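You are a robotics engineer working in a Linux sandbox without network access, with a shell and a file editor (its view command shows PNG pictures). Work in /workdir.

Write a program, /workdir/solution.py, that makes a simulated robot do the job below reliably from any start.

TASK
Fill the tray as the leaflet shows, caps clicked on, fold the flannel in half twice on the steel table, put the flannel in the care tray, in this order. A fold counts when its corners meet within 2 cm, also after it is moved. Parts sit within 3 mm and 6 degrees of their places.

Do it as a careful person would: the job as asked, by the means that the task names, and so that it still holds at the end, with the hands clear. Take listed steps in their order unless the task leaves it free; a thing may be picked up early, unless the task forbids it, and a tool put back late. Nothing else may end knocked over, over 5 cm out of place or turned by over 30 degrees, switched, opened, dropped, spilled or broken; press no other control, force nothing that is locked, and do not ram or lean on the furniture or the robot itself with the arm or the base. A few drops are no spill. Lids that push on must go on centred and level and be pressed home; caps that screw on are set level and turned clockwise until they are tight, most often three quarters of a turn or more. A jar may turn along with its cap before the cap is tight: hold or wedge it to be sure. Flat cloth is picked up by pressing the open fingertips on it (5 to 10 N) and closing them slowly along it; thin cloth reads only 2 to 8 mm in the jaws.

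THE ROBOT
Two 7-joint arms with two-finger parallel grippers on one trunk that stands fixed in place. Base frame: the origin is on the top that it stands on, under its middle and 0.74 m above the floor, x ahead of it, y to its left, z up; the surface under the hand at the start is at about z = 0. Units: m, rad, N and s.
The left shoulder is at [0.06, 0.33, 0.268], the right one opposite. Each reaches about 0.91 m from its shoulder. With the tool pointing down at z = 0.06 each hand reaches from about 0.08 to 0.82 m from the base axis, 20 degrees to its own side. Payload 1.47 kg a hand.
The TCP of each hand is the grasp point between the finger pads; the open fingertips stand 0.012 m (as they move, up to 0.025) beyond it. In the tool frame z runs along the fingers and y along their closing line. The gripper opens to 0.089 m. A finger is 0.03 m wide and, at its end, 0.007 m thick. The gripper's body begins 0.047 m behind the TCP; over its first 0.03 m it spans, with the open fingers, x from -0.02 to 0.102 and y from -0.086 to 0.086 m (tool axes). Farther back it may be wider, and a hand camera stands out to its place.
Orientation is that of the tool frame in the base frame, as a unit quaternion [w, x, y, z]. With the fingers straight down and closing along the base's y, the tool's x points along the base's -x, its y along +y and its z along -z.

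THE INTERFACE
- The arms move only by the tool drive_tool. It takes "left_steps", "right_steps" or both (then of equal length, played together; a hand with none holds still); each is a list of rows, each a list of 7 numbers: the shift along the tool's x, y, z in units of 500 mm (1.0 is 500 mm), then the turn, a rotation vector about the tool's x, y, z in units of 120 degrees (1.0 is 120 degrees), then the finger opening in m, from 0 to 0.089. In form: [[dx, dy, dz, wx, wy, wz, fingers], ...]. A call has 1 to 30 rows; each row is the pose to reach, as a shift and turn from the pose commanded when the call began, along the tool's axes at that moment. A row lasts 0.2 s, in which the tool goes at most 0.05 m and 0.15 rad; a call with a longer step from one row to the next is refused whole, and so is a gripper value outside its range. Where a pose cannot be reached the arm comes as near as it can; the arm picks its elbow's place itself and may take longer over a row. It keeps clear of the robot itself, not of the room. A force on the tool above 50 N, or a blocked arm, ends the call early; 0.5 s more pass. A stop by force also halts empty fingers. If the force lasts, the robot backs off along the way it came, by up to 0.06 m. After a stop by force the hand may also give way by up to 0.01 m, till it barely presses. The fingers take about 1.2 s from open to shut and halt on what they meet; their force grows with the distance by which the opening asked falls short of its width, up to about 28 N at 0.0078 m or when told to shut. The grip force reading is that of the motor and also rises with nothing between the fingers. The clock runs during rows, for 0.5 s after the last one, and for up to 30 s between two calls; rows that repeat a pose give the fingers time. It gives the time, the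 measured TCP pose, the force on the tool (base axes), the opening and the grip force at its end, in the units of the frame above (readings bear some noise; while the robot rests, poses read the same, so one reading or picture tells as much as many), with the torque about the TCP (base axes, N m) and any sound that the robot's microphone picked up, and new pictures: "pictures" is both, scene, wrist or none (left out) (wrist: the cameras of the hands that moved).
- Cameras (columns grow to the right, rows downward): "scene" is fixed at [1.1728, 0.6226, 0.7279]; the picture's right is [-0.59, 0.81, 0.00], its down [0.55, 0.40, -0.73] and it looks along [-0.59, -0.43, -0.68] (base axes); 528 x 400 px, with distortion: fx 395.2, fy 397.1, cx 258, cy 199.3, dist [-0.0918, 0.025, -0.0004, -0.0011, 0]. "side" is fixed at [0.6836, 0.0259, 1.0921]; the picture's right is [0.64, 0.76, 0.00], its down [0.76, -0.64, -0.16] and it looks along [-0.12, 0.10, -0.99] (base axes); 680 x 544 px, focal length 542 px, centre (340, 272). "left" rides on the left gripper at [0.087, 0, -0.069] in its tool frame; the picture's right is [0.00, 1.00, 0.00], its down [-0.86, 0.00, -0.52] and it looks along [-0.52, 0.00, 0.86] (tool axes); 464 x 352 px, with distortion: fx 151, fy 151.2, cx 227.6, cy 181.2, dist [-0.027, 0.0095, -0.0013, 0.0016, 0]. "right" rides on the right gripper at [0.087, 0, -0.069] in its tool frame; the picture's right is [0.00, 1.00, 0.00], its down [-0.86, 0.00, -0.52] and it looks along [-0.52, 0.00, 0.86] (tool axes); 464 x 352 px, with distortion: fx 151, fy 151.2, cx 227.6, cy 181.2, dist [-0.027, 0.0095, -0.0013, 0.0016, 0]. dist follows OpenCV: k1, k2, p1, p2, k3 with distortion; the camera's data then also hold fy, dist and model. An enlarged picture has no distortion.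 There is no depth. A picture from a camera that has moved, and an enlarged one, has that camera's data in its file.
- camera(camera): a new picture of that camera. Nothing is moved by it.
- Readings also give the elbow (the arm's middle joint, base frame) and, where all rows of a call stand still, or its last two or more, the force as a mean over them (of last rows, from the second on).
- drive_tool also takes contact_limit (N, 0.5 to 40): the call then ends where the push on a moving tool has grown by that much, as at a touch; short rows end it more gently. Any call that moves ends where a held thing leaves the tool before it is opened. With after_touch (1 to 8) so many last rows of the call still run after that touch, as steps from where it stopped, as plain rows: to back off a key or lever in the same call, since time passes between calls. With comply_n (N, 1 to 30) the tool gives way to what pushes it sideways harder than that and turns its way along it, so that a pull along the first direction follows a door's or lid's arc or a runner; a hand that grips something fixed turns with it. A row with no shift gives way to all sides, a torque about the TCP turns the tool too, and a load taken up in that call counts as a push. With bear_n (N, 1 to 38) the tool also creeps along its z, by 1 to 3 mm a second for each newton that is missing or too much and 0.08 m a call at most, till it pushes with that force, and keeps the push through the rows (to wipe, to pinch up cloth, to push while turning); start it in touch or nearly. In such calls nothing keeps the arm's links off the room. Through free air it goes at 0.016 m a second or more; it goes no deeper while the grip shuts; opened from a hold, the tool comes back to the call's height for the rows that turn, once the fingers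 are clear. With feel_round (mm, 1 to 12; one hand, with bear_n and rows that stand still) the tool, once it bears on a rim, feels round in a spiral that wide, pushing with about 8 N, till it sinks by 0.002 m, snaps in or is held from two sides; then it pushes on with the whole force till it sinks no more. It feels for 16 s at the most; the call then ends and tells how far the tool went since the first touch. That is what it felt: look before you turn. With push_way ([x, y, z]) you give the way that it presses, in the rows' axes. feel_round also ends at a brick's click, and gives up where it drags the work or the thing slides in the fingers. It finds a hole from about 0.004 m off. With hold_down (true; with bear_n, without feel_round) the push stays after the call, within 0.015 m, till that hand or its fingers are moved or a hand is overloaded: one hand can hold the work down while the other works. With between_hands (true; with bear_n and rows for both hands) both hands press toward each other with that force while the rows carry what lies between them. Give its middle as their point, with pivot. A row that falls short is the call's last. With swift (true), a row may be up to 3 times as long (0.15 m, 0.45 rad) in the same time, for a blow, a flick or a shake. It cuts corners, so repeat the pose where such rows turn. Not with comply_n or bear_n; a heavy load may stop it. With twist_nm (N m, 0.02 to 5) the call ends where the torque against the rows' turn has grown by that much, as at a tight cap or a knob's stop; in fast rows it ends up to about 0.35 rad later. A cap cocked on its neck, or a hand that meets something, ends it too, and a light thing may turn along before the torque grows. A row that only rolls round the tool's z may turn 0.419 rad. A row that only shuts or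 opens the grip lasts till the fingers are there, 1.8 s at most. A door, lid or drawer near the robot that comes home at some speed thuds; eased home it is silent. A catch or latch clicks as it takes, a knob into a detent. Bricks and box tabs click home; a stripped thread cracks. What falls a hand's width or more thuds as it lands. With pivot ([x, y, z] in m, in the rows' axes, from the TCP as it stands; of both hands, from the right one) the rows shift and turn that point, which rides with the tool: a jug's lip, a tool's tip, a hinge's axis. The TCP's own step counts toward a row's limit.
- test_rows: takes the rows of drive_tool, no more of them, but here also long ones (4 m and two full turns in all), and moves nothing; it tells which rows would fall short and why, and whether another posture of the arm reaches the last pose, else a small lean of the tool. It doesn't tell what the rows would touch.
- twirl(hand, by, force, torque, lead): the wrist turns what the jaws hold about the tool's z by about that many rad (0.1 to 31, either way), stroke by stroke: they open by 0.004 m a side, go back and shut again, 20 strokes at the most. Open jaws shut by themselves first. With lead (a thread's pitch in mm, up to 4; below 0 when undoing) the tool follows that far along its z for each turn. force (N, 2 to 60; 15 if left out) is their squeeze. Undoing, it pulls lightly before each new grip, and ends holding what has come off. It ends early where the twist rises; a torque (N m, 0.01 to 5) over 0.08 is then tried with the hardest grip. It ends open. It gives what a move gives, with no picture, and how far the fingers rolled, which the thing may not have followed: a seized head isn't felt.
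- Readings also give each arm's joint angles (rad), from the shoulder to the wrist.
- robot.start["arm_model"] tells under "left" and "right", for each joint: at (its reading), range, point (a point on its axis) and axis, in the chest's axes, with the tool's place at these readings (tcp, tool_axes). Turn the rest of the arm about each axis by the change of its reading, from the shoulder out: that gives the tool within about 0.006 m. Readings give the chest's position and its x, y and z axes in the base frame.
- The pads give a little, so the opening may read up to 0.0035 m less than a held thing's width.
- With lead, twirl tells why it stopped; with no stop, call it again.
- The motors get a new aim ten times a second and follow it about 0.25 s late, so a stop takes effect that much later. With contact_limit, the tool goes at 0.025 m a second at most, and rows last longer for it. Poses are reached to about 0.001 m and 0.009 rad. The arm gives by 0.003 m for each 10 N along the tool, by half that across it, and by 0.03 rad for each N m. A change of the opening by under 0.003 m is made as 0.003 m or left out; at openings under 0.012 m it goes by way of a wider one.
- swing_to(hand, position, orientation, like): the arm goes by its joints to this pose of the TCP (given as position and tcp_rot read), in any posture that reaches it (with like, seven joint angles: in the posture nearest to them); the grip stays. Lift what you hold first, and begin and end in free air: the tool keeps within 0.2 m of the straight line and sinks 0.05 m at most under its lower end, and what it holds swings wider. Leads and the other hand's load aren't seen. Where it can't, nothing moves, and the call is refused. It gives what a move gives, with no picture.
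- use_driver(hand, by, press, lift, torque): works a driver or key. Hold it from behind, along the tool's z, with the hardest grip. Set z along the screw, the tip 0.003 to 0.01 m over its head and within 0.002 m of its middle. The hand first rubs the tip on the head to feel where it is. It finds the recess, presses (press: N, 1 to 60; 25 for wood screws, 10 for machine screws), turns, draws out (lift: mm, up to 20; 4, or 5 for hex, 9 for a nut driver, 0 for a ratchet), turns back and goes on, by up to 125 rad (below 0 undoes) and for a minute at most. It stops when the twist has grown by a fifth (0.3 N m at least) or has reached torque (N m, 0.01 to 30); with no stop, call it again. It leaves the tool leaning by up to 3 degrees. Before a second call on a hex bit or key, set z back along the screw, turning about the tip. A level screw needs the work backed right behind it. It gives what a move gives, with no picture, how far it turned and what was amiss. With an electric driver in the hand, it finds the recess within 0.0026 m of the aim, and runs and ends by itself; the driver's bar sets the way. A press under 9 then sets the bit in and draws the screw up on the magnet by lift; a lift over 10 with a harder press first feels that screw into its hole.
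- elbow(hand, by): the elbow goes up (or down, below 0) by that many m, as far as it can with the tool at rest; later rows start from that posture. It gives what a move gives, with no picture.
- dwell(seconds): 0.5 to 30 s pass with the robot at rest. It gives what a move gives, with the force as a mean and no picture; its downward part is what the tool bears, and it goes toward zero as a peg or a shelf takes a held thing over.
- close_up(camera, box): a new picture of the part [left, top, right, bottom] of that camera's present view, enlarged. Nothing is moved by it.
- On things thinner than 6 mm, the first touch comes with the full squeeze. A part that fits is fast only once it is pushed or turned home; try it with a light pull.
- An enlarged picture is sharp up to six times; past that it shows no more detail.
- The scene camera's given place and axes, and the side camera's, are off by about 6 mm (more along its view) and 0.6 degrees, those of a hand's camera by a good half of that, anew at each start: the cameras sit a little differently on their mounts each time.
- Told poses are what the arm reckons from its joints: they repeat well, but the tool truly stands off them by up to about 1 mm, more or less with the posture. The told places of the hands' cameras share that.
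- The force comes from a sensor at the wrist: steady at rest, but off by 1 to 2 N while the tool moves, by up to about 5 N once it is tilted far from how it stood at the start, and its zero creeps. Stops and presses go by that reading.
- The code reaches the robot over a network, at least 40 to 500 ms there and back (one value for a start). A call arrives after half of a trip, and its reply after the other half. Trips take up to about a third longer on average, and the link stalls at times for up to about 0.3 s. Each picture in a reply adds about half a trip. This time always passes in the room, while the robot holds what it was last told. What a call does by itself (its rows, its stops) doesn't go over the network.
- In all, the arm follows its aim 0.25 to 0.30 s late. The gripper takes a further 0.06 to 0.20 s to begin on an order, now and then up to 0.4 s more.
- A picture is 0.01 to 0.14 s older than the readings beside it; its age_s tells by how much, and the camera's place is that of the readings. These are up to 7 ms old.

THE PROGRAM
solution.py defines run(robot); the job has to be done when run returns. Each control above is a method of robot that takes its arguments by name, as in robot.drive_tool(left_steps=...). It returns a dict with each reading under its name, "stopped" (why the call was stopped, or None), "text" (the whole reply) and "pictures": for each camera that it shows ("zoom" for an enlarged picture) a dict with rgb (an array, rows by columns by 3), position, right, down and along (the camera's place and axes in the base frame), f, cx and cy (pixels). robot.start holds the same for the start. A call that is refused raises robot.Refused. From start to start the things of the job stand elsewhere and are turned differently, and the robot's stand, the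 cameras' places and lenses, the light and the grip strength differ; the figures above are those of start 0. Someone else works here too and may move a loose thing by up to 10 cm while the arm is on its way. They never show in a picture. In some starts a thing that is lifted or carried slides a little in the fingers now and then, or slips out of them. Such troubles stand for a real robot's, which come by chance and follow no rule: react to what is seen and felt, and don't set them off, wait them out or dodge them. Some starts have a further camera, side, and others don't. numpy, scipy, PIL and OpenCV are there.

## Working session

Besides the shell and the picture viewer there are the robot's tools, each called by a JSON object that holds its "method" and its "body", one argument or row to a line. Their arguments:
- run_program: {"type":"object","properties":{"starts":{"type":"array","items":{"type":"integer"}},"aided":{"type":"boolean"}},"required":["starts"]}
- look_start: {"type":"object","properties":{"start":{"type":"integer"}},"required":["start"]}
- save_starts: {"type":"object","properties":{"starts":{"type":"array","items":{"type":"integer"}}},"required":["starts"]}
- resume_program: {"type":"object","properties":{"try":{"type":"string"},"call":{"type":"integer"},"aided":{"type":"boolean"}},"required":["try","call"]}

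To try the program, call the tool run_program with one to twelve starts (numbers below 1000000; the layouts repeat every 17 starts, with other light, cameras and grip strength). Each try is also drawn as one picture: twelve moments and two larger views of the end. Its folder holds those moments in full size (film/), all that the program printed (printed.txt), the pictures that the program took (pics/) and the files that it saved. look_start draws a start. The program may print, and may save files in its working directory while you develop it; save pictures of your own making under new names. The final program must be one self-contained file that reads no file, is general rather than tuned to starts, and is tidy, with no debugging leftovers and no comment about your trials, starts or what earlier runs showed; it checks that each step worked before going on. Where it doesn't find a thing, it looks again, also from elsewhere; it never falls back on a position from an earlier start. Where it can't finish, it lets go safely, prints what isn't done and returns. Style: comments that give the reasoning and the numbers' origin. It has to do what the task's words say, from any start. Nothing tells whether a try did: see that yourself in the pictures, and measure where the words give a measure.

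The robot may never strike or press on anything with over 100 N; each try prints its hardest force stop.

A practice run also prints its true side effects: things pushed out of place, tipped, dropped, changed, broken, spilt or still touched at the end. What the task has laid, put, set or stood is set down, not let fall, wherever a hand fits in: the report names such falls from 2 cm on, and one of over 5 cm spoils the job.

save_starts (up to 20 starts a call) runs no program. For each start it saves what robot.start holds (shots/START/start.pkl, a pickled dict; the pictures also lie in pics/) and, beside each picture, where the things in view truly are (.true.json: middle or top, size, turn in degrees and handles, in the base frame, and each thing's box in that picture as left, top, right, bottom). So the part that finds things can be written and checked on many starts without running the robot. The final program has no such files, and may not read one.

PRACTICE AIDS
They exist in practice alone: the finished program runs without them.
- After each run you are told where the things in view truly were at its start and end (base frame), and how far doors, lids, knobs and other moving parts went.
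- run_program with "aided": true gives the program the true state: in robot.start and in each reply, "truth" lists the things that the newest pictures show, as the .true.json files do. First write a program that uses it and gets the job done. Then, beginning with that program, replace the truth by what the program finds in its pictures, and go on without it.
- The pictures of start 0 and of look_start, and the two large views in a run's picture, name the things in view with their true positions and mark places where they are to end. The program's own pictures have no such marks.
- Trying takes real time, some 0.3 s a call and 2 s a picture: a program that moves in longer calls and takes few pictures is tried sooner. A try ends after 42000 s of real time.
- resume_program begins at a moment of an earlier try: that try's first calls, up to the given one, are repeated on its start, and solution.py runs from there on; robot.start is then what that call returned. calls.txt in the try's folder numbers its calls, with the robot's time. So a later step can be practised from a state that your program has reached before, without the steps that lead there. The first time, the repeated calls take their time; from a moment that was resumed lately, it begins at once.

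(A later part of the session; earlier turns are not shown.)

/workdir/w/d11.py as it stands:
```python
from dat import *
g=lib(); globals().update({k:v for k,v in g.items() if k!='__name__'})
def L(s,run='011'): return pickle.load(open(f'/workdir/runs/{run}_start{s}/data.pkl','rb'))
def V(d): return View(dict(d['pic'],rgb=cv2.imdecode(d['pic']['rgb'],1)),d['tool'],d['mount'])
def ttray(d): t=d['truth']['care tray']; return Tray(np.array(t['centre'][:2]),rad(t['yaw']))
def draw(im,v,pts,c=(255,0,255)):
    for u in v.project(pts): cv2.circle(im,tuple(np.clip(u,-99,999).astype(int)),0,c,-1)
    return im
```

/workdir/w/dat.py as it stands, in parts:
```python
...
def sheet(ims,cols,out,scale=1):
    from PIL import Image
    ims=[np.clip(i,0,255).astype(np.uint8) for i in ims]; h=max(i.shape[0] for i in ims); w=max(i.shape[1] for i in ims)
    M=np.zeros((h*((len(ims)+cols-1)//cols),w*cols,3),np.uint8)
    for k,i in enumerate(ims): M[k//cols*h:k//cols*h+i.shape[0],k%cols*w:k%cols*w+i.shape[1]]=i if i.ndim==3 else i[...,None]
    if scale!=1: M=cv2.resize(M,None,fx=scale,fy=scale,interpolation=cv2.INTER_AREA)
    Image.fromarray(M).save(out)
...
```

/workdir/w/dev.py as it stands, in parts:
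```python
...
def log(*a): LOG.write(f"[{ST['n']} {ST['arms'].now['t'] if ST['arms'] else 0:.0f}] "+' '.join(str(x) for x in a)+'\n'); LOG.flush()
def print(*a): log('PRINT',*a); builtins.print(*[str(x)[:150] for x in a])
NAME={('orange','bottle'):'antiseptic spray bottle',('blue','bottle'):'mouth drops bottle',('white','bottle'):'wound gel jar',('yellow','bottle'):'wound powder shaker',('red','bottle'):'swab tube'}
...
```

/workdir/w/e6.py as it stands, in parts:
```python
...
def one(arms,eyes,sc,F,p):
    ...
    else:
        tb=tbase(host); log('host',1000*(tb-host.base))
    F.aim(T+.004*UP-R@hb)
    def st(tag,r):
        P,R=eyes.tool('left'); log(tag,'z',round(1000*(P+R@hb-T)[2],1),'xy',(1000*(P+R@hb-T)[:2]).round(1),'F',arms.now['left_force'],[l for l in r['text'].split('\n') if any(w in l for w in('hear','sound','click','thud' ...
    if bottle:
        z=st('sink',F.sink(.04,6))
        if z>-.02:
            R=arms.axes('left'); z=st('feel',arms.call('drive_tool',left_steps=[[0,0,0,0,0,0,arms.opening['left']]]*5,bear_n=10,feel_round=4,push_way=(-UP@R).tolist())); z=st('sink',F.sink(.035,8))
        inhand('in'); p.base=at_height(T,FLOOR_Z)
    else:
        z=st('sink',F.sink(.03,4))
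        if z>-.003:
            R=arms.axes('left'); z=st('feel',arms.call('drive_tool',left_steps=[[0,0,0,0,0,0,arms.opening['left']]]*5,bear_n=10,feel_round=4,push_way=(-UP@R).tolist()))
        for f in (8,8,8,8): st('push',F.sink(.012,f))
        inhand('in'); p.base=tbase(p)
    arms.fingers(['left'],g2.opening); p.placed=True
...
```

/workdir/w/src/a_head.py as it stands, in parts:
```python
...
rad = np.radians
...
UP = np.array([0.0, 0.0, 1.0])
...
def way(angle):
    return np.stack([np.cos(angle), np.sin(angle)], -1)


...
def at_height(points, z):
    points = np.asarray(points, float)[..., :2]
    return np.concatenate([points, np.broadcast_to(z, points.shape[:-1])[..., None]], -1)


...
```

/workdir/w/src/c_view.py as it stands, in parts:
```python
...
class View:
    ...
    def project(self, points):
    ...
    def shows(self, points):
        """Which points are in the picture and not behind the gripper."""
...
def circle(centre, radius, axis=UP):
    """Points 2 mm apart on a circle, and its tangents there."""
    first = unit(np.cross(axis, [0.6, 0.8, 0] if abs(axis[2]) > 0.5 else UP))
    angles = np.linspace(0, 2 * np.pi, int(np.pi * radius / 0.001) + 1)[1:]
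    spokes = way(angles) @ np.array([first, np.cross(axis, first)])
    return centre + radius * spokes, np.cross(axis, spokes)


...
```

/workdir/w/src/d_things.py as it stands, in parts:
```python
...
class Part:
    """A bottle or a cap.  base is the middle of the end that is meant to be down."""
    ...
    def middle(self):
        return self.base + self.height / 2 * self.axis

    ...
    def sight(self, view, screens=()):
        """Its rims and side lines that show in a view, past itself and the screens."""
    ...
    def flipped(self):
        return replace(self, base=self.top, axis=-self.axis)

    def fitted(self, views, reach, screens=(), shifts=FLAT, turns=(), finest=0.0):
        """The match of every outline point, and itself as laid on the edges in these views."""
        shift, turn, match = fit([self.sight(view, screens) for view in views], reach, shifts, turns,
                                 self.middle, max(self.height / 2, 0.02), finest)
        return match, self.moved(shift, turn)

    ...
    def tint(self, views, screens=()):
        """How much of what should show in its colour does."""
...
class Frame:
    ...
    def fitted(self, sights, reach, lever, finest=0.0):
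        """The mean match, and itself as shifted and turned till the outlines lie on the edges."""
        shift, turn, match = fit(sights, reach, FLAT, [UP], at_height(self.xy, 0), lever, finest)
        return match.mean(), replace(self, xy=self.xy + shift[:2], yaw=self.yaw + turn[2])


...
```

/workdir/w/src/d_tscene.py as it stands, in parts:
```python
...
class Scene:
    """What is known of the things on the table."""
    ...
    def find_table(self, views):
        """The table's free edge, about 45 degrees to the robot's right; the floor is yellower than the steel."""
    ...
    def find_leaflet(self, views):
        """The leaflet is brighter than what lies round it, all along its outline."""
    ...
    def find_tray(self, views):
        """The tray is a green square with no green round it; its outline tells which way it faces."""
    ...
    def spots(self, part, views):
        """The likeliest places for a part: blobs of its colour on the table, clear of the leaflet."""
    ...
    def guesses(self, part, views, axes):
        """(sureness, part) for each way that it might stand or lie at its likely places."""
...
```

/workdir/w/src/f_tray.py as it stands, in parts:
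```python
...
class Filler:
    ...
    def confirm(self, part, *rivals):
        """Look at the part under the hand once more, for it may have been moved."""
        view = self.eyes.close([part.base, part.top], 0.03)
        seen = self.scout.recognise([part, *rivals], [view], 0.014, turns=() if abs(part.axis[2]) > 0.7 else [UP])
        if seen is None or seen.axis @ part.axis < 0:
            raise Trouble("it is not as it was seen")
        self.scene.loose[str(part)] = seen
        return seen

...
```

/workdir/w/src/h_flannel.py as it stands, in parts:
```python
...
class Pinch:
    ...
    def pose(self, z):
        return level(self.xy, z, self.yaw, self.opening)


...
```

View /workdir/w/m1.png

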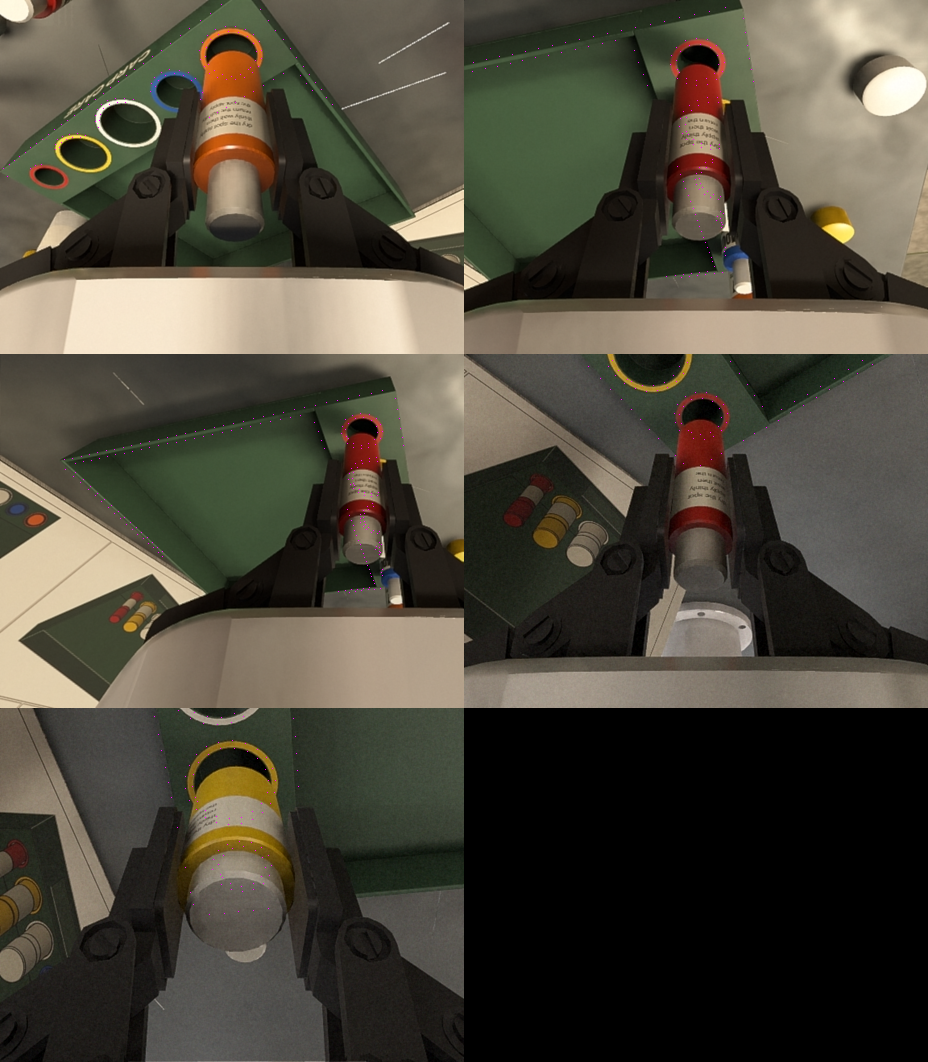

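```bash
cd /workdir && for s in 205 208 209 219; do echo -n "$s: "; for n in $(grep " feel " runs/011_start$s/log.txt | sed 's/^\[\([0-9]*\) .*/\1/'); do awk -v n=$n 'NR==n-2{a=$2} NR==n-1{b=$2} NR==n{c=$2} NR==n+1{printf "[sink %.1f feel %.1f sink %.1f] ",b-a,c-b,$2-c}' runs/011_start$s/calls.txt; done; echo; done; sed -n 28,60p runs/011_start220/calls.txt | tr '\n' ' ' | sed 's/drive_tool/d/g; s/ s / /g'; echo; grep -n "insert\|sink\|bear_n\|feel" w/e6.py | head; grep -h "sunk\|feel" runs/010_start10[23]/log.txt | cut -c1-170 | head -30
```

```text
205: [sink 1.9 feel 3.8 sink 1.4] [sink 2.0 feel 18.7 sink 1.5] [sink 1.8 feel 18.7 sink 1.1] [sink 2.0 feel 18.6 sink 1.1] [sink 1.9 feel 17.7 sink 1.1] 
208: [sink 1.8 feel 4.2 sink 1.0] [sink 2.0 feel 18.5 sink 1.0] [sink 2.0 feel 3.2 sink 1.5] [sink 2.0 feel 3.5 sink 1.1] [sink 1.9 feel 18.1 sink 1.1] 
209: [sink 1.7 feel 18.5 sink 0.9] [sink 1.7 feel 18.7 sink 0.9] [sink 1.9 feel 17.7 sink 0.9] [sink 1.7 feel 3.2 sink 1.4] [sink 1.9 feel 18.3 sink 0.9] 
219: [sink 1.8 feel 18.4 sink 0.9] [sink 1.6 feel 18.5 sink 1.3] [sink 1.7 feel 18.5 sink 0.8] [sink 1.9 feel 2.8 sink 0.9] [sink 1.9 feel 17.7 sink 0.9] 
28 67.0 d 29 67.5 close_up 30 71.9 d 31 72.4 close_up 32 75.0 d 33 78.5 d 34 79.0 close_up 35 80.7 d 36 81.9 d 37 86.0 d 38 87.4 d 39 88.8 d 40 90.6 d 41 91.0 close_up 42 96.0 d 43 96.5 close_up 44 100.5 d 45 101.0 close_up 46 103.7 d 47 106.9 d 48 107.4 close_up 49 109.0 d 50 110.1 d 51 114.3 d 52 115.8 d 53 117.2 d 54 119.0 d 55 119.5 close_up 56 123.4 d 57 123.8 close_up 58 128.1 d 59 128.6 close_up 60 131.1 d 
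105:        P,R=eyes.tool('left'); log(tag,'z',round(1000*(P+R@hb-T)[2],1),'xy',(1000*(P+R@hb-T)[:2]).round(1),'F',arms.now['left_force'],[l for l in r['text'].split('\n') if any(w in l for w in('hear','sound','click','thud','felt','feel'))]); return (P+R@hb-T)[2]
107:        z=st('sink',F.sink(.04,6))
109:            R=arms.axes('left'); z=st('feel',arms.call('drive_tool',left_steps=[[0,0,0,0,0,0,arms.opening['left']]]*5,bear_n=10,feel_round=4,push_way=(-UP@R).tolist())); z=st('sink',F.sink(.035,8))
112:        z=st('sink',F.sink(.03,4))
114:            R=arms.axes('left'); z=st('feel',arms.call('drive_tool',left_steps=[[0,0,0,0,0,0,arms.opening['left']]]*5,bear_n=10,feel_round=4,push_way=(-UP@R).tolist()))
115:        for f in (8,8,8,8): st('push',F.sink(.012,f))
119:        arms.to('left',z=p.top[2]+.04); arms.to('left',p.top,K,K,0,0,.0); arms.fingers(['left'],0); st('touch',F.sink(.025,3)); log('tip z',arms.position('left')[2]-.0245,'cap top',p.top[2]); st('press',F.sink(.02,38))
feel z -22.2 xy [ 1.1 -0.5] F [-0.2, 0.1, 0.6] []
feel z 0.3 xy [0.4 1. ] F [-2.0, -2.3, 9.2] []
feel z -4.3 xy [1.  1.2] F [0.2, -0.6, 7.8] []
feel z -22.3 xy [0.5 0.4] F [0.1, -0.1, 0.6] []
feel z -3.3 xy [ 1.2 -1.5] F [-0.5, 0.9, 8.3] []
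feel z -1.7 xy [ 1.5 -2.3] F [0.3, 0.7, 8.8] []
feel z -0.4 xy [1.2 0.2] F [-2.4, -4.7, 9.0] []
```

```bash
cd /workdir && grep -n "sort_out\|inspect\|PRINT\|SHORT" runs/011_start205/log.txt | sed -n 4,9p | cut -c1-170; cd w; cat > t9.py <<'EOF'
from d11 import *
D=L(205); S=[d for d in D if 'survey' in d['tag']]; mount=D[-1]['mount']; views=[V(dict(d,mount=mount)) for d in S[:9]]
sc=Scene(); sc.find_table(views[::3]); sc.find_leaflet(views[::3]); sc.find_tray(views)
ims=[]
for p in (Part('orange','cap'),Part('blue','bottle')):
    t=np.array(S[0]['truth'][NAME[p.colour,p.kind]]['centre']); print(p,t,sc.spots(p,views).tolist(),[(round(float(q),2),o.middle.round(2).tolist()) for q,o in sc.guesses(p,views,[UP])])
    tp=replace(p,base=t*[1,1,0]); m,f=tp.fitted(views,.005); print('at truth',m.sum()/(len(m)+40),f.tint(views))
    for v in [v for i,v in enumerate(views) if i%3 and v.shows(t[None])[0]][:2]:
        u=v.project(t).astype(int); im=cv2.copyMakeBorder(v.rgb,50,50,50,50,0)[u[1]:u[1]+100,u[0]:u[0]+100]; ims.append(cv2.resize(im,None,fx=3,fy=3))
sheet(ims,4,'m1.png'); sheet([views[0].rgb,views[3].rgb,views[6].rgb],3,'m2.png',.9)
EOF
python3 t9.py | sed 's/000000000[0-9]*//g; s/999999999[0-9]*//g'
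```

```text
44:[203 464]   inspect orange cap [335, 904, 2] -> None
45:[209 477]   inspect orange cap [5, 2, 0] -> None
46:[211 483]     ['inspect'] swing_to  None 
47:[212 486]    SHORT ['inspect'] ['left hand out of reach, approached as far as the arm can: row 10 (row 10: the arm would meet the other arm; short by 0.033 m and 0.052
48:[214 487]    SHORT ['inspect'] ['left hand out of reach, approached as far as the arm can: row 2 (row 2: the arm would meet the other arm; short by 0.045 m and 0.052 r
49:[216 489]    SHORT ['inspect'] ['left hand out of reach, approached as far as the arm can: row 2 (row 2: the arm would meet the other arm; short by 0.036 m and 0.035 r
orange cap [ 0.4  -0.07  0.01] [[0.408, -0.061], [0.776, 0.286], [0.36, 0.342], [0.736, 0.842], [0.04, -0.45]] [(0.22, [0.4, -0.06, 0.01]), (0.22, [0.78, 0.29, 0.01]), (0.21, [0.74, 0.84, 0.01]), (0.19, [0.04, -0.46, 0.01])]
at truth 0.23516823 0.58441263
blue bottle [0.68 0.41 0.04] [[0.4, 0.07], [0.684, 0.402], [0.496, 0.434], [0.712, 0.446]] [(0.1, [0.4, 0.06, 0.04]), (0.26, [0.69, 0.41, 0.04]), (0.03, [0.7, 0.43, 0.04])]
at truth 0.28673336 0.41460198
```

View /workdir/w/m1.png

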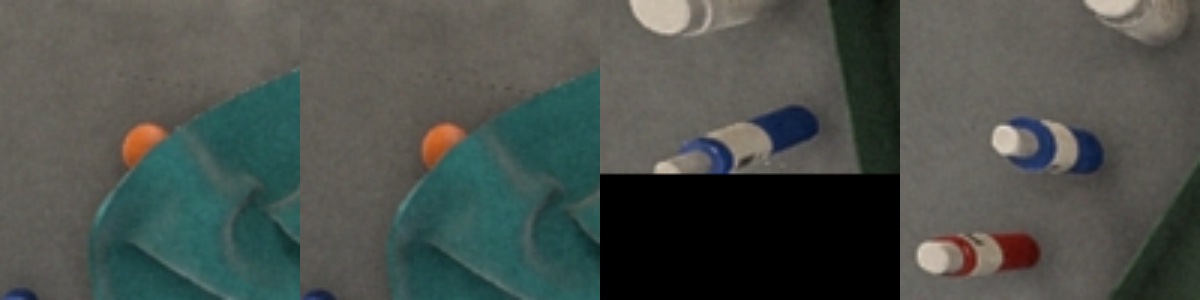

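View /workdir/w/m2.png

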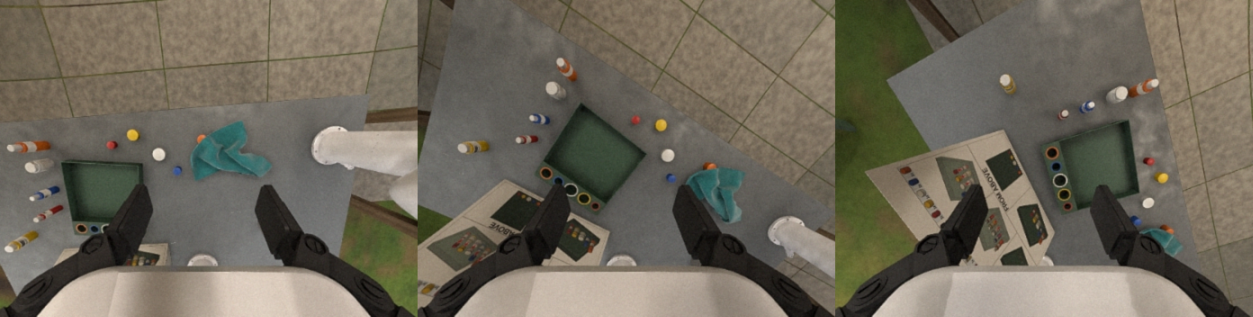

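```bash
cd /workdir && grep "sort_out\|inspect\|PRINT\|confirm\|MOVED" runs/011_start220/log.txt | sed -n 2,14p | cut -c1-170; grep -B3 -A6 "red cap: it is not" runs/011_start219/log.txt | cut -c1-170; cd w; cat > t9.py <<'EOF'
from d11 import *
import re
ims=[]
for s in (220,219):
    ns=[int(l[1:].split()[0]) for l in open(f'/workdir/runs/011_start{s}/log.txt') if 'not as it was seen' in l][:3]
    for d in L(s):
        if d['n'] in ns:
            v=V(d); t=d['truth'][d['cur']]; c=d['cur'].split()[0]; print(s,d['n'],d['tag'],t)
            if t['centre'][2]<.0125: p=Part(c,'cap',np.array(t['centre'])*[1,1,0]); opts=[p,p.flipped()]
            else: opts=[Part(c,'cap',np.array(t['centre'])-.009*a,a) for a in at_height(way(rad(np.arange(0,360,10))),0)]
            fs=[o.fitted([v],.003,turns=() if o.axis[2] else [UP]) for o in opts]; m,f=max(fs,key=lambda x:np.sum(x[0]-.2)); print([(round(float(np.sum(m-.2)),1),round(float(m.mean()),2),o.axis.round(1).tolist()) for m,o in sorted(fs,key=lambda x:-np.sum(x[0]-.2))[:1]+[fs[(fs.index((m,f)) if 0 else [id(x[1]) for x in fs].index(id(f))+len(fs)//2)%len(fs)]]],f.tint([v]))
            ims.append(draw(v.rgb.copy(),v,f.sight(v)[1][0]))
sheet(ims,2,'m1.png')
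EOF
python3 t9.py | cut -c1-250
```

```text
[181 359] PRINT Setback with the yellow cap: stopped in row 9 (left hand): the held thing left the tool; the commanded pose is now the measured one
[197 379] sort_out {'yellow cap': [0, -1, 0]} missing []
[200 393] PRINT Setback with the red cap: it is not as it was seen
[216 416] sort_out {'yellow cap': [0, -1, 0]} missing []
[224 435]   inspect yellow cap [0, -1, 0] -> (array([-0.355, -0.935, -0.009]), [0, 0, 0])
[226 443] PRINT Setback with the yellow cap: it is not as it was seen
[242 464] sort_out {'yellow cap': [0, -1, 0]} missing []
[250 483]   inspect red cap [1, 0, 0] -> (array([0., 0., 1.]), [0, 0, -1])
[277 534]   inspect yellow cap [0, -1, 0] -> (array([-0.349, -0.937, -0.   ]), [-1, 0, 0])
[279 542] PRINT Setback with the yellow cap: it is not as it was seen
[295 563] sort_out {'yellow cap': [0, -1, 0]} missing []
[303 582]   inspect yellow cap [0, -1, 0] -> (array([-0.347, -0.938, -0.005]), [0, 0, 0])
[305 590] PRINT Setback with the yellow cap: it is not as it was seen
[595 935]     ['press'] drive_tool  None snap
[596 936]   press True
[596 936] placed yellow cap [-1, 0, 0]
[598 938] PRINT Setback with the red cap: it is not as it was seen
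[614 954] sort_out {} missing []
[616 960]   not home red cap
[622 966]   inspect red cap [-2, 1, 0] -> (array([0.003, 0.   , 1.   ]), [-2, 1, -1])
[629 981]   hold [-1, -1, -1] tilt 0.3
[640 1000]     ['press'] drive_tool  None snap
[641 1000]   press True
220 200 bring/pick/confirm {'name': 'red cap', 'centre': [0.405, 0.14, 0.01], 'size': [0.024, 0.024, 0.02], 'yaw': 43.0, 'tilt': 0, 'foot_top_z': [0.0, 0.02]}
[(-0.2, 0.0, [0.0, 0.0, 1.0]), (-0.2, 0.0, [0.0, 0.0, -1.0])] 0.0
220 226 bring/pick/confirm {'name': 'yellow cap', 'centre': [0.524, 0.113, 0.017], 'size': [0.034, 0.034, 0.018], 'yaw': 160.0, 'tilt': 90, 'foot_top_z': [-0.003, 0.037]}
[(47.7, 0.55, [0.4, 0.9, 0.0]), (41.8, 0.64, [-0.4, -0.9, 0.0])] 1.0
220 279 bring/pick/confirm {'name': 'yellow cap', 'centre': [0.524, 0.113, 0.017], 'size': [0.034, 0.034, 0.018], 'yaw': 160.0, 'tilt': 90, 'foot_top_z': [-0.003, 0.037]}
[(48.7, 0.55, [0.4, 0.9, 0.0]), (43.4, 0.65, [-0.4, -0.9, 0.0])] 0.9998316
219 598 bring/pick/confirm {'name': 'red cap', 'centre': [0.59, 0.118, 0.01], 'size': [0.024, 0.024, 0.02], 'yaw': -56.0, 'tilt': 0, 'foot_top_z': [0.0, 0.02]}
[(7.9, 0.52, [0.0, 0.0, 1.0]), (7.9, 0.47, [0.0, 0.0, -1.0])] 0.9694819
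```

View /workdir/w/m1.png

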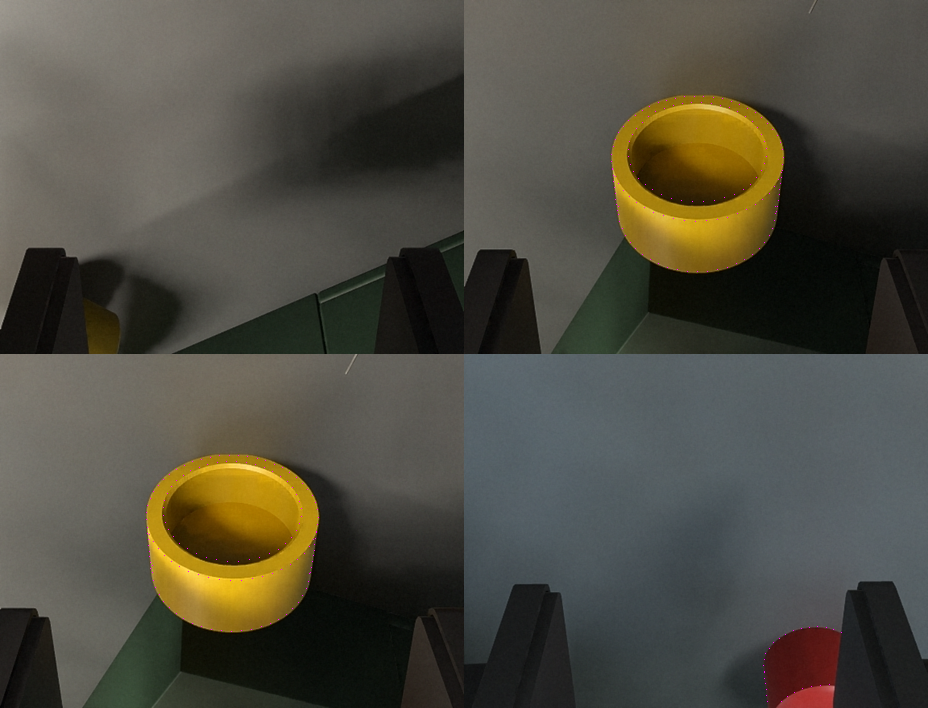

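```bash
cd /workdir && sed -n '/white bottle: stopped in row 6/,$p' runs/011_start211/log.txt | cut -c1-200 | head -24; cd w; cat > t9.py <<'EOF'
from d11 import *
D=L(211); ims=[]
for d in D:
    if 'set_down' in d['tag']: v=V(d); print(d['n'],d['tool'][0],d['truth']['wound gel jar']['centre'],d['truth']['wound gel jar'].get('tilt')); ims.append(v.rgb)
import matplotlib.image as I
sheet(ims[:3]+[cv2.imread(sorted(glob.glob('/workdir/runs/011_start211/film/*'))[-2])[...,::-1]],2,'m1.png',.8)
EOF
sed -i '/matplotlib/d' t9.py; python3 t9.py
```

```text
[64 132] PRINT Setback with the white bottle: stopped in row 6 (left hand): the held thing left the tool; the commanded pose is now the measured one
[80 150] sort_out {'white bottle': [3, 2, 0]} missing []
[87 177]   hold [0, 0, 0] tilt 0.2
[91 200]     ['insert'] drive_tool feel None 
[96 205] placed yellow bottle [0, -2, 0]
[103 218]   hold [-2, -1, -1] tilt 0.1
[119 238]   hold [-1, -1, 0] tilt 0.6
[135 257]   hold [-1, -1, 0] tilt 0.5
[143 268] placed red bottle [-2, 0, 0]
[145 271]   not home white bottle
[151 277]   inspect white bottle [3, 2, 0] -> (array([-0.177, -0.984, -0.006]), [0, -1, 0])
[155 289]   confirm white bottle [0, -3, 0]
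[156 292]   set_down
[158 293]   hold [0, -2, 0] tilt 90.2
[160 299]   hold [-1, -2, 1] tilt 90.2
[169 315]   inspect white bottle [0, -4, 1] -> (array([-0.742, -0.67 , -0.014]), [-2, 0, 0])
[174 331]   set_down
[176 333]   hold [1, 1, -1] tilt 90.7
[178 337]     ['set_down'] swing_to  None 
[179 342]     ['set_down'] drive_tool  stopped in row 19 (left hand): the held thing left the tool; the commanded pose is now the measured one thud
[179 342] PRINT Setback with the white bottle: stopped in row 19 (left hand): the held thing left the tool; the commanded pose is now the measured one
[195 358] sort_out {'white bottle': [4, 5, 0]} missing []
[197 373]   not home white bottle
[203 379]   inspect white bottle [4, 5, 0] -> (array([-0.593, -0.805, -0.02 ]), [-1, -1, 0])
158 [0.62 0.47 0.16] [0.62, 0.461, 0.154] 90
160 [0.45 0.04 0.05] [0.448, 0.03, 0.036] 90
176 [0.44 0.02 0.16] [0.448, 0.032, 0.154] 90
210 [0.58 0.37 0.16] [0.583, 0.383, 0.155] 90
213 [0.7  0.54 0.21] [0.704, 0.538, 0.194] 11
216 [0.7  0.55 0.23] [0.703, 0.539, 0.213] 6
```

View /workdir/w/m1.png

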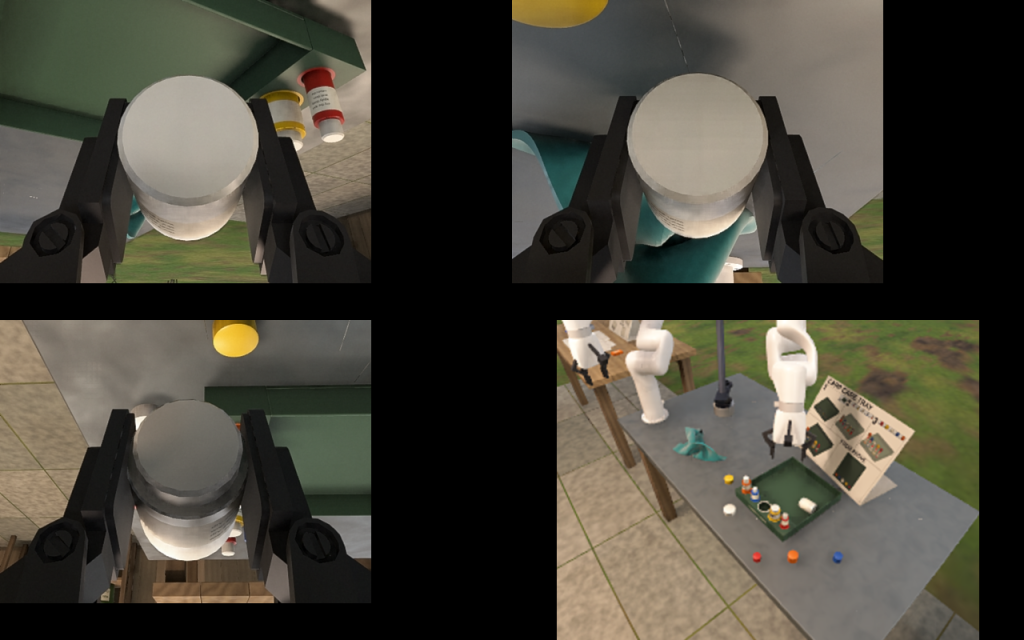

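```bash
cd /workdir && cat > w/fl.sh <<'EOF'
# usage: fl.sh RUN START [n]
sed -n '/ look /,$p' /workdir/runs/$1_start$2/log.txt | sed 's/np.float64//g; s/, /,/g; s/; the commanded pose.*//; s/the held thing left the tool/LEFT-TOOL/; s/ blunt/ b/; s/ sides//; s/stopped in row//; s/drive_tool//' | grep -v "PRINT Setback with the flannel: *[0-9]\| above " | tr -d "'" | cut -c1-${W:-215} | head -${3:-40}
EOF
for s in 214 217 209; do echo == $s $(sed -n 2p runs/011_start$s/log.txt | cut -c1-70); bash w/fl.sh 011 $s | grep -v "^\[[0-9 ]*\] [a-z_]*$"; done
```

```text
== 214 [0 0] {'along': 0.075, 'inset': 0.015, 'opening': 0.07, 'pin': 0, 'for
[226 396] look 0 True [174,100,296,226] at [[252,148],[354,290],[296,371],[40,224]] b [1,17,1,24] truth [[103,205,3],[196,290,3],[281,383,3],[236,135,3]] 0.36 0.053
[226 396]  tips {right: ([236,136],94),left: ([282,382],-91)}
[232 404]     [take] swing_to  None 
[234 410]     [take] swing_to  None 
[239 430]  take [spread] {right: (0.005,[234,172,28],7.4),left: (0.0068,[282,346,28],6.9)}
[243 443]  let go {right: (0.005,[130,55,40]),left: (0.0043,[354,52,42])}
[244 443]  shot letgo [[81,256,3],[378,244,3],[354,47,13],[125,51,6]] 0.83 0.036
[250 454] look 0 True [296,259,301,270] at [[91,10],[387,14],[381,273],[80,280]] b [5,8,1,4] truth [[81,256,3],[378,244,3],[380,16,3],[95,10,7]] 0.89 0.018
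[250 454]  tips {right: ([379,16],132),left: ([381,272],-134)}
[260 484]  take [spread] {right: (0.0043,[369,35,28],6.7),left: (0.0079,[369,255,30],7.8)}
[264 495]  let go {right: (0.004,[128,56,39]),left: (0.0032,[353,53,41])}
[265 495]  shot letgo [[383,328,6],[375,36,3],[127,55,14],[88,308,7]] 0.97 0.028
[271 506] look 0 True [295,300,302,295] at [[105,19],[400,31],[386,331],[85,313]] b [4,5,3,6] truth [[383,328,6],[397,33,3],[109,19,3],[88,308,7]] 1.0 0.011
[272 508]     [take] swing_to  None 
[278 524]  take [first_fold] {left: (0.0047,[374,76,28],5.8),right: (0.005,[125,65,28],6.9)}
[281 530]  let go {left: (0.0047,[368,278,42]),right: (0.005,[110,263,42])}
[282 530]  shot letgo [[384,327,5],[386,278,21],[93,260,18],[90,306,8]] 0.5 0.039
[288 542] look 1 True [301,149,301,150] at [[95,166],[396,178],[388,327],[87,315]] b [0,3,3,4] truth [[384,327,5],[386,322,18],[89,311,17],[90,304,7]] 0.51 0.021
[294 559]  take [second_fold] {right: (0.0094,[145,248,31],9.2)}
[297 564]  let go {right: (0.0094,[337,255,53])}
[298 564]  shot letgo [[373,330,5],[375,326,17],[308,316,43],[308,307,29]] 0.24 0.058
[304 575] look 2 True [158,145,167,150] at [[252,173],[409,184],[405,329],[238,323]] b [5,2,4,5] truth [[372,329,3],[375,327,8],[405,328,3],[392,322,14]] 0.28 0.036
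[311 615]  take [stow] {left: (0.0137,[331,310,36],11.2)}
[314 624]  let go {left: (0.0133,[606,368,55])}
[315 624]  shot letgo [[636,388,36],[639,388,42],[666,401,45],[660,377,70]] 0.24 0.073
[321 636] look 2 True [159,154,171,153] at [[521,260],[679,259],[684,413],[513,412]] b [8,3,7,5] truth [[644,408,35],[651,406,27],[679,407,16],[665,403,31]] 0.28 0.046
[321 636] END
== 217 [0 0] {'along': 0.03, 'inset': 0.015, 'opening': 0.06, 'pin': 0, 'forc
[232 412] look 0 True [158,118,299,220] at [[99,114],[248,165],[286,276],[-12,304]] b [2,11,7,16] truth [[23,255,3],[130,261,3],[279,289,3],[83,111,3]] 0.38 0.049
[232 412]  tips {right: ([81,114],60),left: ([279,286],-138)}
[242 440]  take [spread] {right: (0.0048,[91,127,28],5.4),left: (0.0036,[265,277,28],6.6)}
[246 451]  let go {right: (0.0048,[66,55,40]),left: (0.0032,[310,55,40])}
[247 451]  shot letgo [[25,310,5],[321,316,3],[309,54,36],[66,52,18]] 0.97 0.037
[253 462] look 0 True [298,300,300,297] at [[31,20],[329,22],[324,322],[24,317]] b [6,6,6,4] truth [[25,310,5],[321,316,3],[326,25,3],[38,19,3]] 1.0 0.009
[259 477]  take [first_fold] {left: (0.0068,[305,67,28],6.6),right: (0.0112,[54,66,28],7.3)}
[262 482]  let go {left: (0.0068,[304,271,42]),right: (0.0112,[46,266,42])}
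[263 482]  shot letgo [[23,309,5],[321,315,3],[321,269,21],[29,263,18]] 0.5 0.037
[269 494] look 1 True [304,148,301,151] at [[24,167],[327,172],[326,320],[25,317]] b [2,1,2,4] truth [[23,309,5],[320,316,3],[323,320,11],[30,311,22]] 0.5 0.022
[271 500]     [take] swing_to  None 
[276 513]  take [second_fold] {right: (0.0096,[78,248,30],9.1)}
[279 518]  let go {right: (0.0088,[273,250,52])}
[280 518]  shot letgo [[241,302,33],[317,316,3],[320,321,11],[244,304,46]] 0.24 0.052
[286 530] look 2 True [148,147,162,151] at [[180,173],[328,173],[341,319],[179,325]] b [3,3,5,3] truth [[322,316,21],[317,316,3],[320,321,8],[336,317,12]] 0.26 0.035
[293 551]  take [stow] {left: (0.0124,[310,305,36],14.7)}
[296 562]  let go {left: (0.0112,[437,184,55])}
[297 562]  shot letgo [[418,189,65],[437,179,26],[432,181,36],[417,184,41]] 0.23 0.066
[303 571] look 2 True [165,181,150,146] at [[397,144],[561,124],[555,305],[405,290]] b [3,0,9,1] truth [[429,150,47],[432,145,11],[429,143,38],[412,148,42]] 0.27 0.047
[303 571] END
== 209 [0 0] {'along': 0.03, 'inset': 0.015, 'opening': 0.06, 'pin': 0, 'forc
[218 430] look 0 True [170,66,238,170] at [[180,156],[282,293],[275,359],[54,269]] b [1,5,1,12] truth [[96,241,3],[187,289,3],[264,383,13],[163,144,11]] 0.25 0.058
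[218 430]  tips {right: ([168,144],85),left: ([269,382],-103)}
[224 438]     [take] swing_to  None 
[226 443]     [take] swing_to  None 
[231 460]  take [spread] {right: (0.0071,[170,162,31],6.7),left: (0.0064,[262,366,31],6.8)}
[235 472]  let go {right: (0.0069,[132,54,41]),left: (0.0043,[348,54,41])}
[236 472]  shot letgo [[66,294,5],[363,315,3],[351,57,36],[123,63,29]] 0.87 0.036
[242 484] look 0 True [291,300,301,295] at [[93,5],[383,21],[366,321],[67,299]] b [0,4,6,4] truth [[66,294,5],[363,314,3],[380,23,3],[90,6,7]] 0.99 0.011
[248 500]  take [first_fold] {left: (0.0064,[358,65,28],6.2),right: (0.0064,[113,52,28],7.8)}
[251 505]  let go {left: (0.0069,[348,268,41]),right: (0.0064,[93,250,42])}
[252 505]  shot letgo [[67,296,5],[364,313,3],[366,267,24],[77,246,28]] 0.51 0.039
[258 517] look 1 True [304,147,295,146] at [[75,151],[379,169],[363,316],[68,297]] b [2,3,3,2] truth [[66,295,5],[363,313,3],[360,314,14],[81,238,33]] 0.51 0.033
[264 535]  take [second_fold] {right: (0.0108,[126,230,30],10.4)}
[267 540]  let go {right: (0.0112,[316,242,52])}
[268 540]  shot letgo [[288,300,22],[356,311,3],[352,313,12],[308,262,60]] 0.23 0.065
[274 550] look 2 True [153,148,162,149] at [[230,157],[382,177],[366,325],[206,304]] b [4,5,13,2] truth [[349,322,29],[342,316,3],[338,318,10],[369,298,6]] 0.27 0.037
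[281 579]  take [stow] {left: (0.0388,[338,306,25],12.0)}
[284 588]  let go {left: (0.0125,[481,337,55])}
[285 588]  shot letgo [[476,348,59],[474,335,26],[476,334,37],[465,361,18]] 0.22 0.059
[291 597] look 2 True [153,147,146,159] at [[472,205],[619,247],[572,387],[428,359]] b [4,6,2,13] truth [[444,343,36],[442,335,9],[442,334,26],[457,362,12]] 0.25 0.043
[291 597] END
```

```bash
cd /workdir/w && for s in 206 208; do echo == $s $(sed -n 2p ../runs/011_start$s/log.txt | cut -c1-70); bash fl.sh 011 $s 99 | grep "look [12]\|STOP\|(left hand\|(right hand\|SHORT" | sed 's/ at .* truth//'; done; cat > t9.py <<'EOF'
from d11 import *
ims=[]
for s in (214,217,209,208):
    D=[d for d in L(s) if d['tag'].endswith('look')][-3:]
    for d in D:
        v=V(d); c=v.project(np.array(d['truth']['flannel']['centre'])).astype(int); im=v.rgb.copy()
        for u in v.project(np.array(d['truth']['flannel']['own_corners'])): cv2.circle(im,tuple(u.astype(int)),1,(255,0,0),-1)
        im=cv2.copyMakeBorder(im,140,140,140,140,0)[c[1]+50:c[1]+230,c[0]+15:c[0]+265]; ims.append(cv2.resize(im,None,fx=1.4,fy=1.4))
sheet(ims,3,'m1.png')
EOF
python3 t9.py
```

```text
== 206 [0 0] {'along': 0.075, 'inset': 0.015, 'opening': 0.07, 'pin': 0, 'for
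[249 406] look 1 True [303,153,303,147] [[21,322,4],[316,303,3],[316,311,15],[24,320,25]] 0.52 0.025
[265 437] look 2 True [146,152,170,153] [[298,314,22],[310,305,3],[310,314,8],[323,312,12]] 0.27 0.038
[279 467]     [spread]    23 (left hand): LEFT-TOOL
[287 478]    SHORT [from_above] ["left hand out of reach,approached as far as the arm can: row 7 (row 7: the arm would meet the robots body; short by 0.019 m and 0.052 rad)"]
[292 487]     [take]    14 (left hand): the force on the tool passed its limit at 66 N (the readings are from after the stop) (hand on the other arm); the comm 
[300 499]    SHORT [from_above] ["left hand out of reach,approached as far as the arm can: row 4 (row 4: the arm would meet the robots body; short by 0.025 m and 0.035 rad)"]
[305 507]     [take]    14 (left hand): the force on the tool passed its limit at 66 N (the readings are from after the stop) (hand on the other arm); the comm 
[456 824] look 1 True [303,148,302,150] [[317,315,3],[22,320,3],[20,322,11],[314,319,11]] 0.52 0.014
[472 855] look 2 True [145,147,166,151] [[317,317,3],[298,317,28],[323,318,19],[313,321,10]] 0.28 0.046
[504 910] look 2 True [149,144,155,170] [[355,315,9],[360,301,51],[359,322,45],[356,308,34]] 0.25 0.051
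== 208 [0 0] {'along': 0.03, 'inset': 0.015, 'opening': 0.06, 'pin': 0, 'forc
[258 540] look 1 True [304,145,297,148] [[73,296,5],[371,299,3],[370,302,13],[78,299,9]] 0.52 0.018
[274 575] look 2 True [149,148,170,152] [[382,295,16],[362,299,3],[362,302,10],[394,296,3]] 0.28 0.033
[334 732] look 1 True [301,151,301,150] [[93,314,5],[390,307,3],[392,314,13],[95,323,16]] 0.51 0.02
[350 767] look 2 True [149,147,165,151] [[399,305,18],[384,309,3],[386,315,9],[413,307,11]] 0.28 0.034
[367 824] look 2 True [149,150,163,152] [[605,398,47],[599,401,8],[599,402,37],[619,403,43]] 0.26 0.047
```

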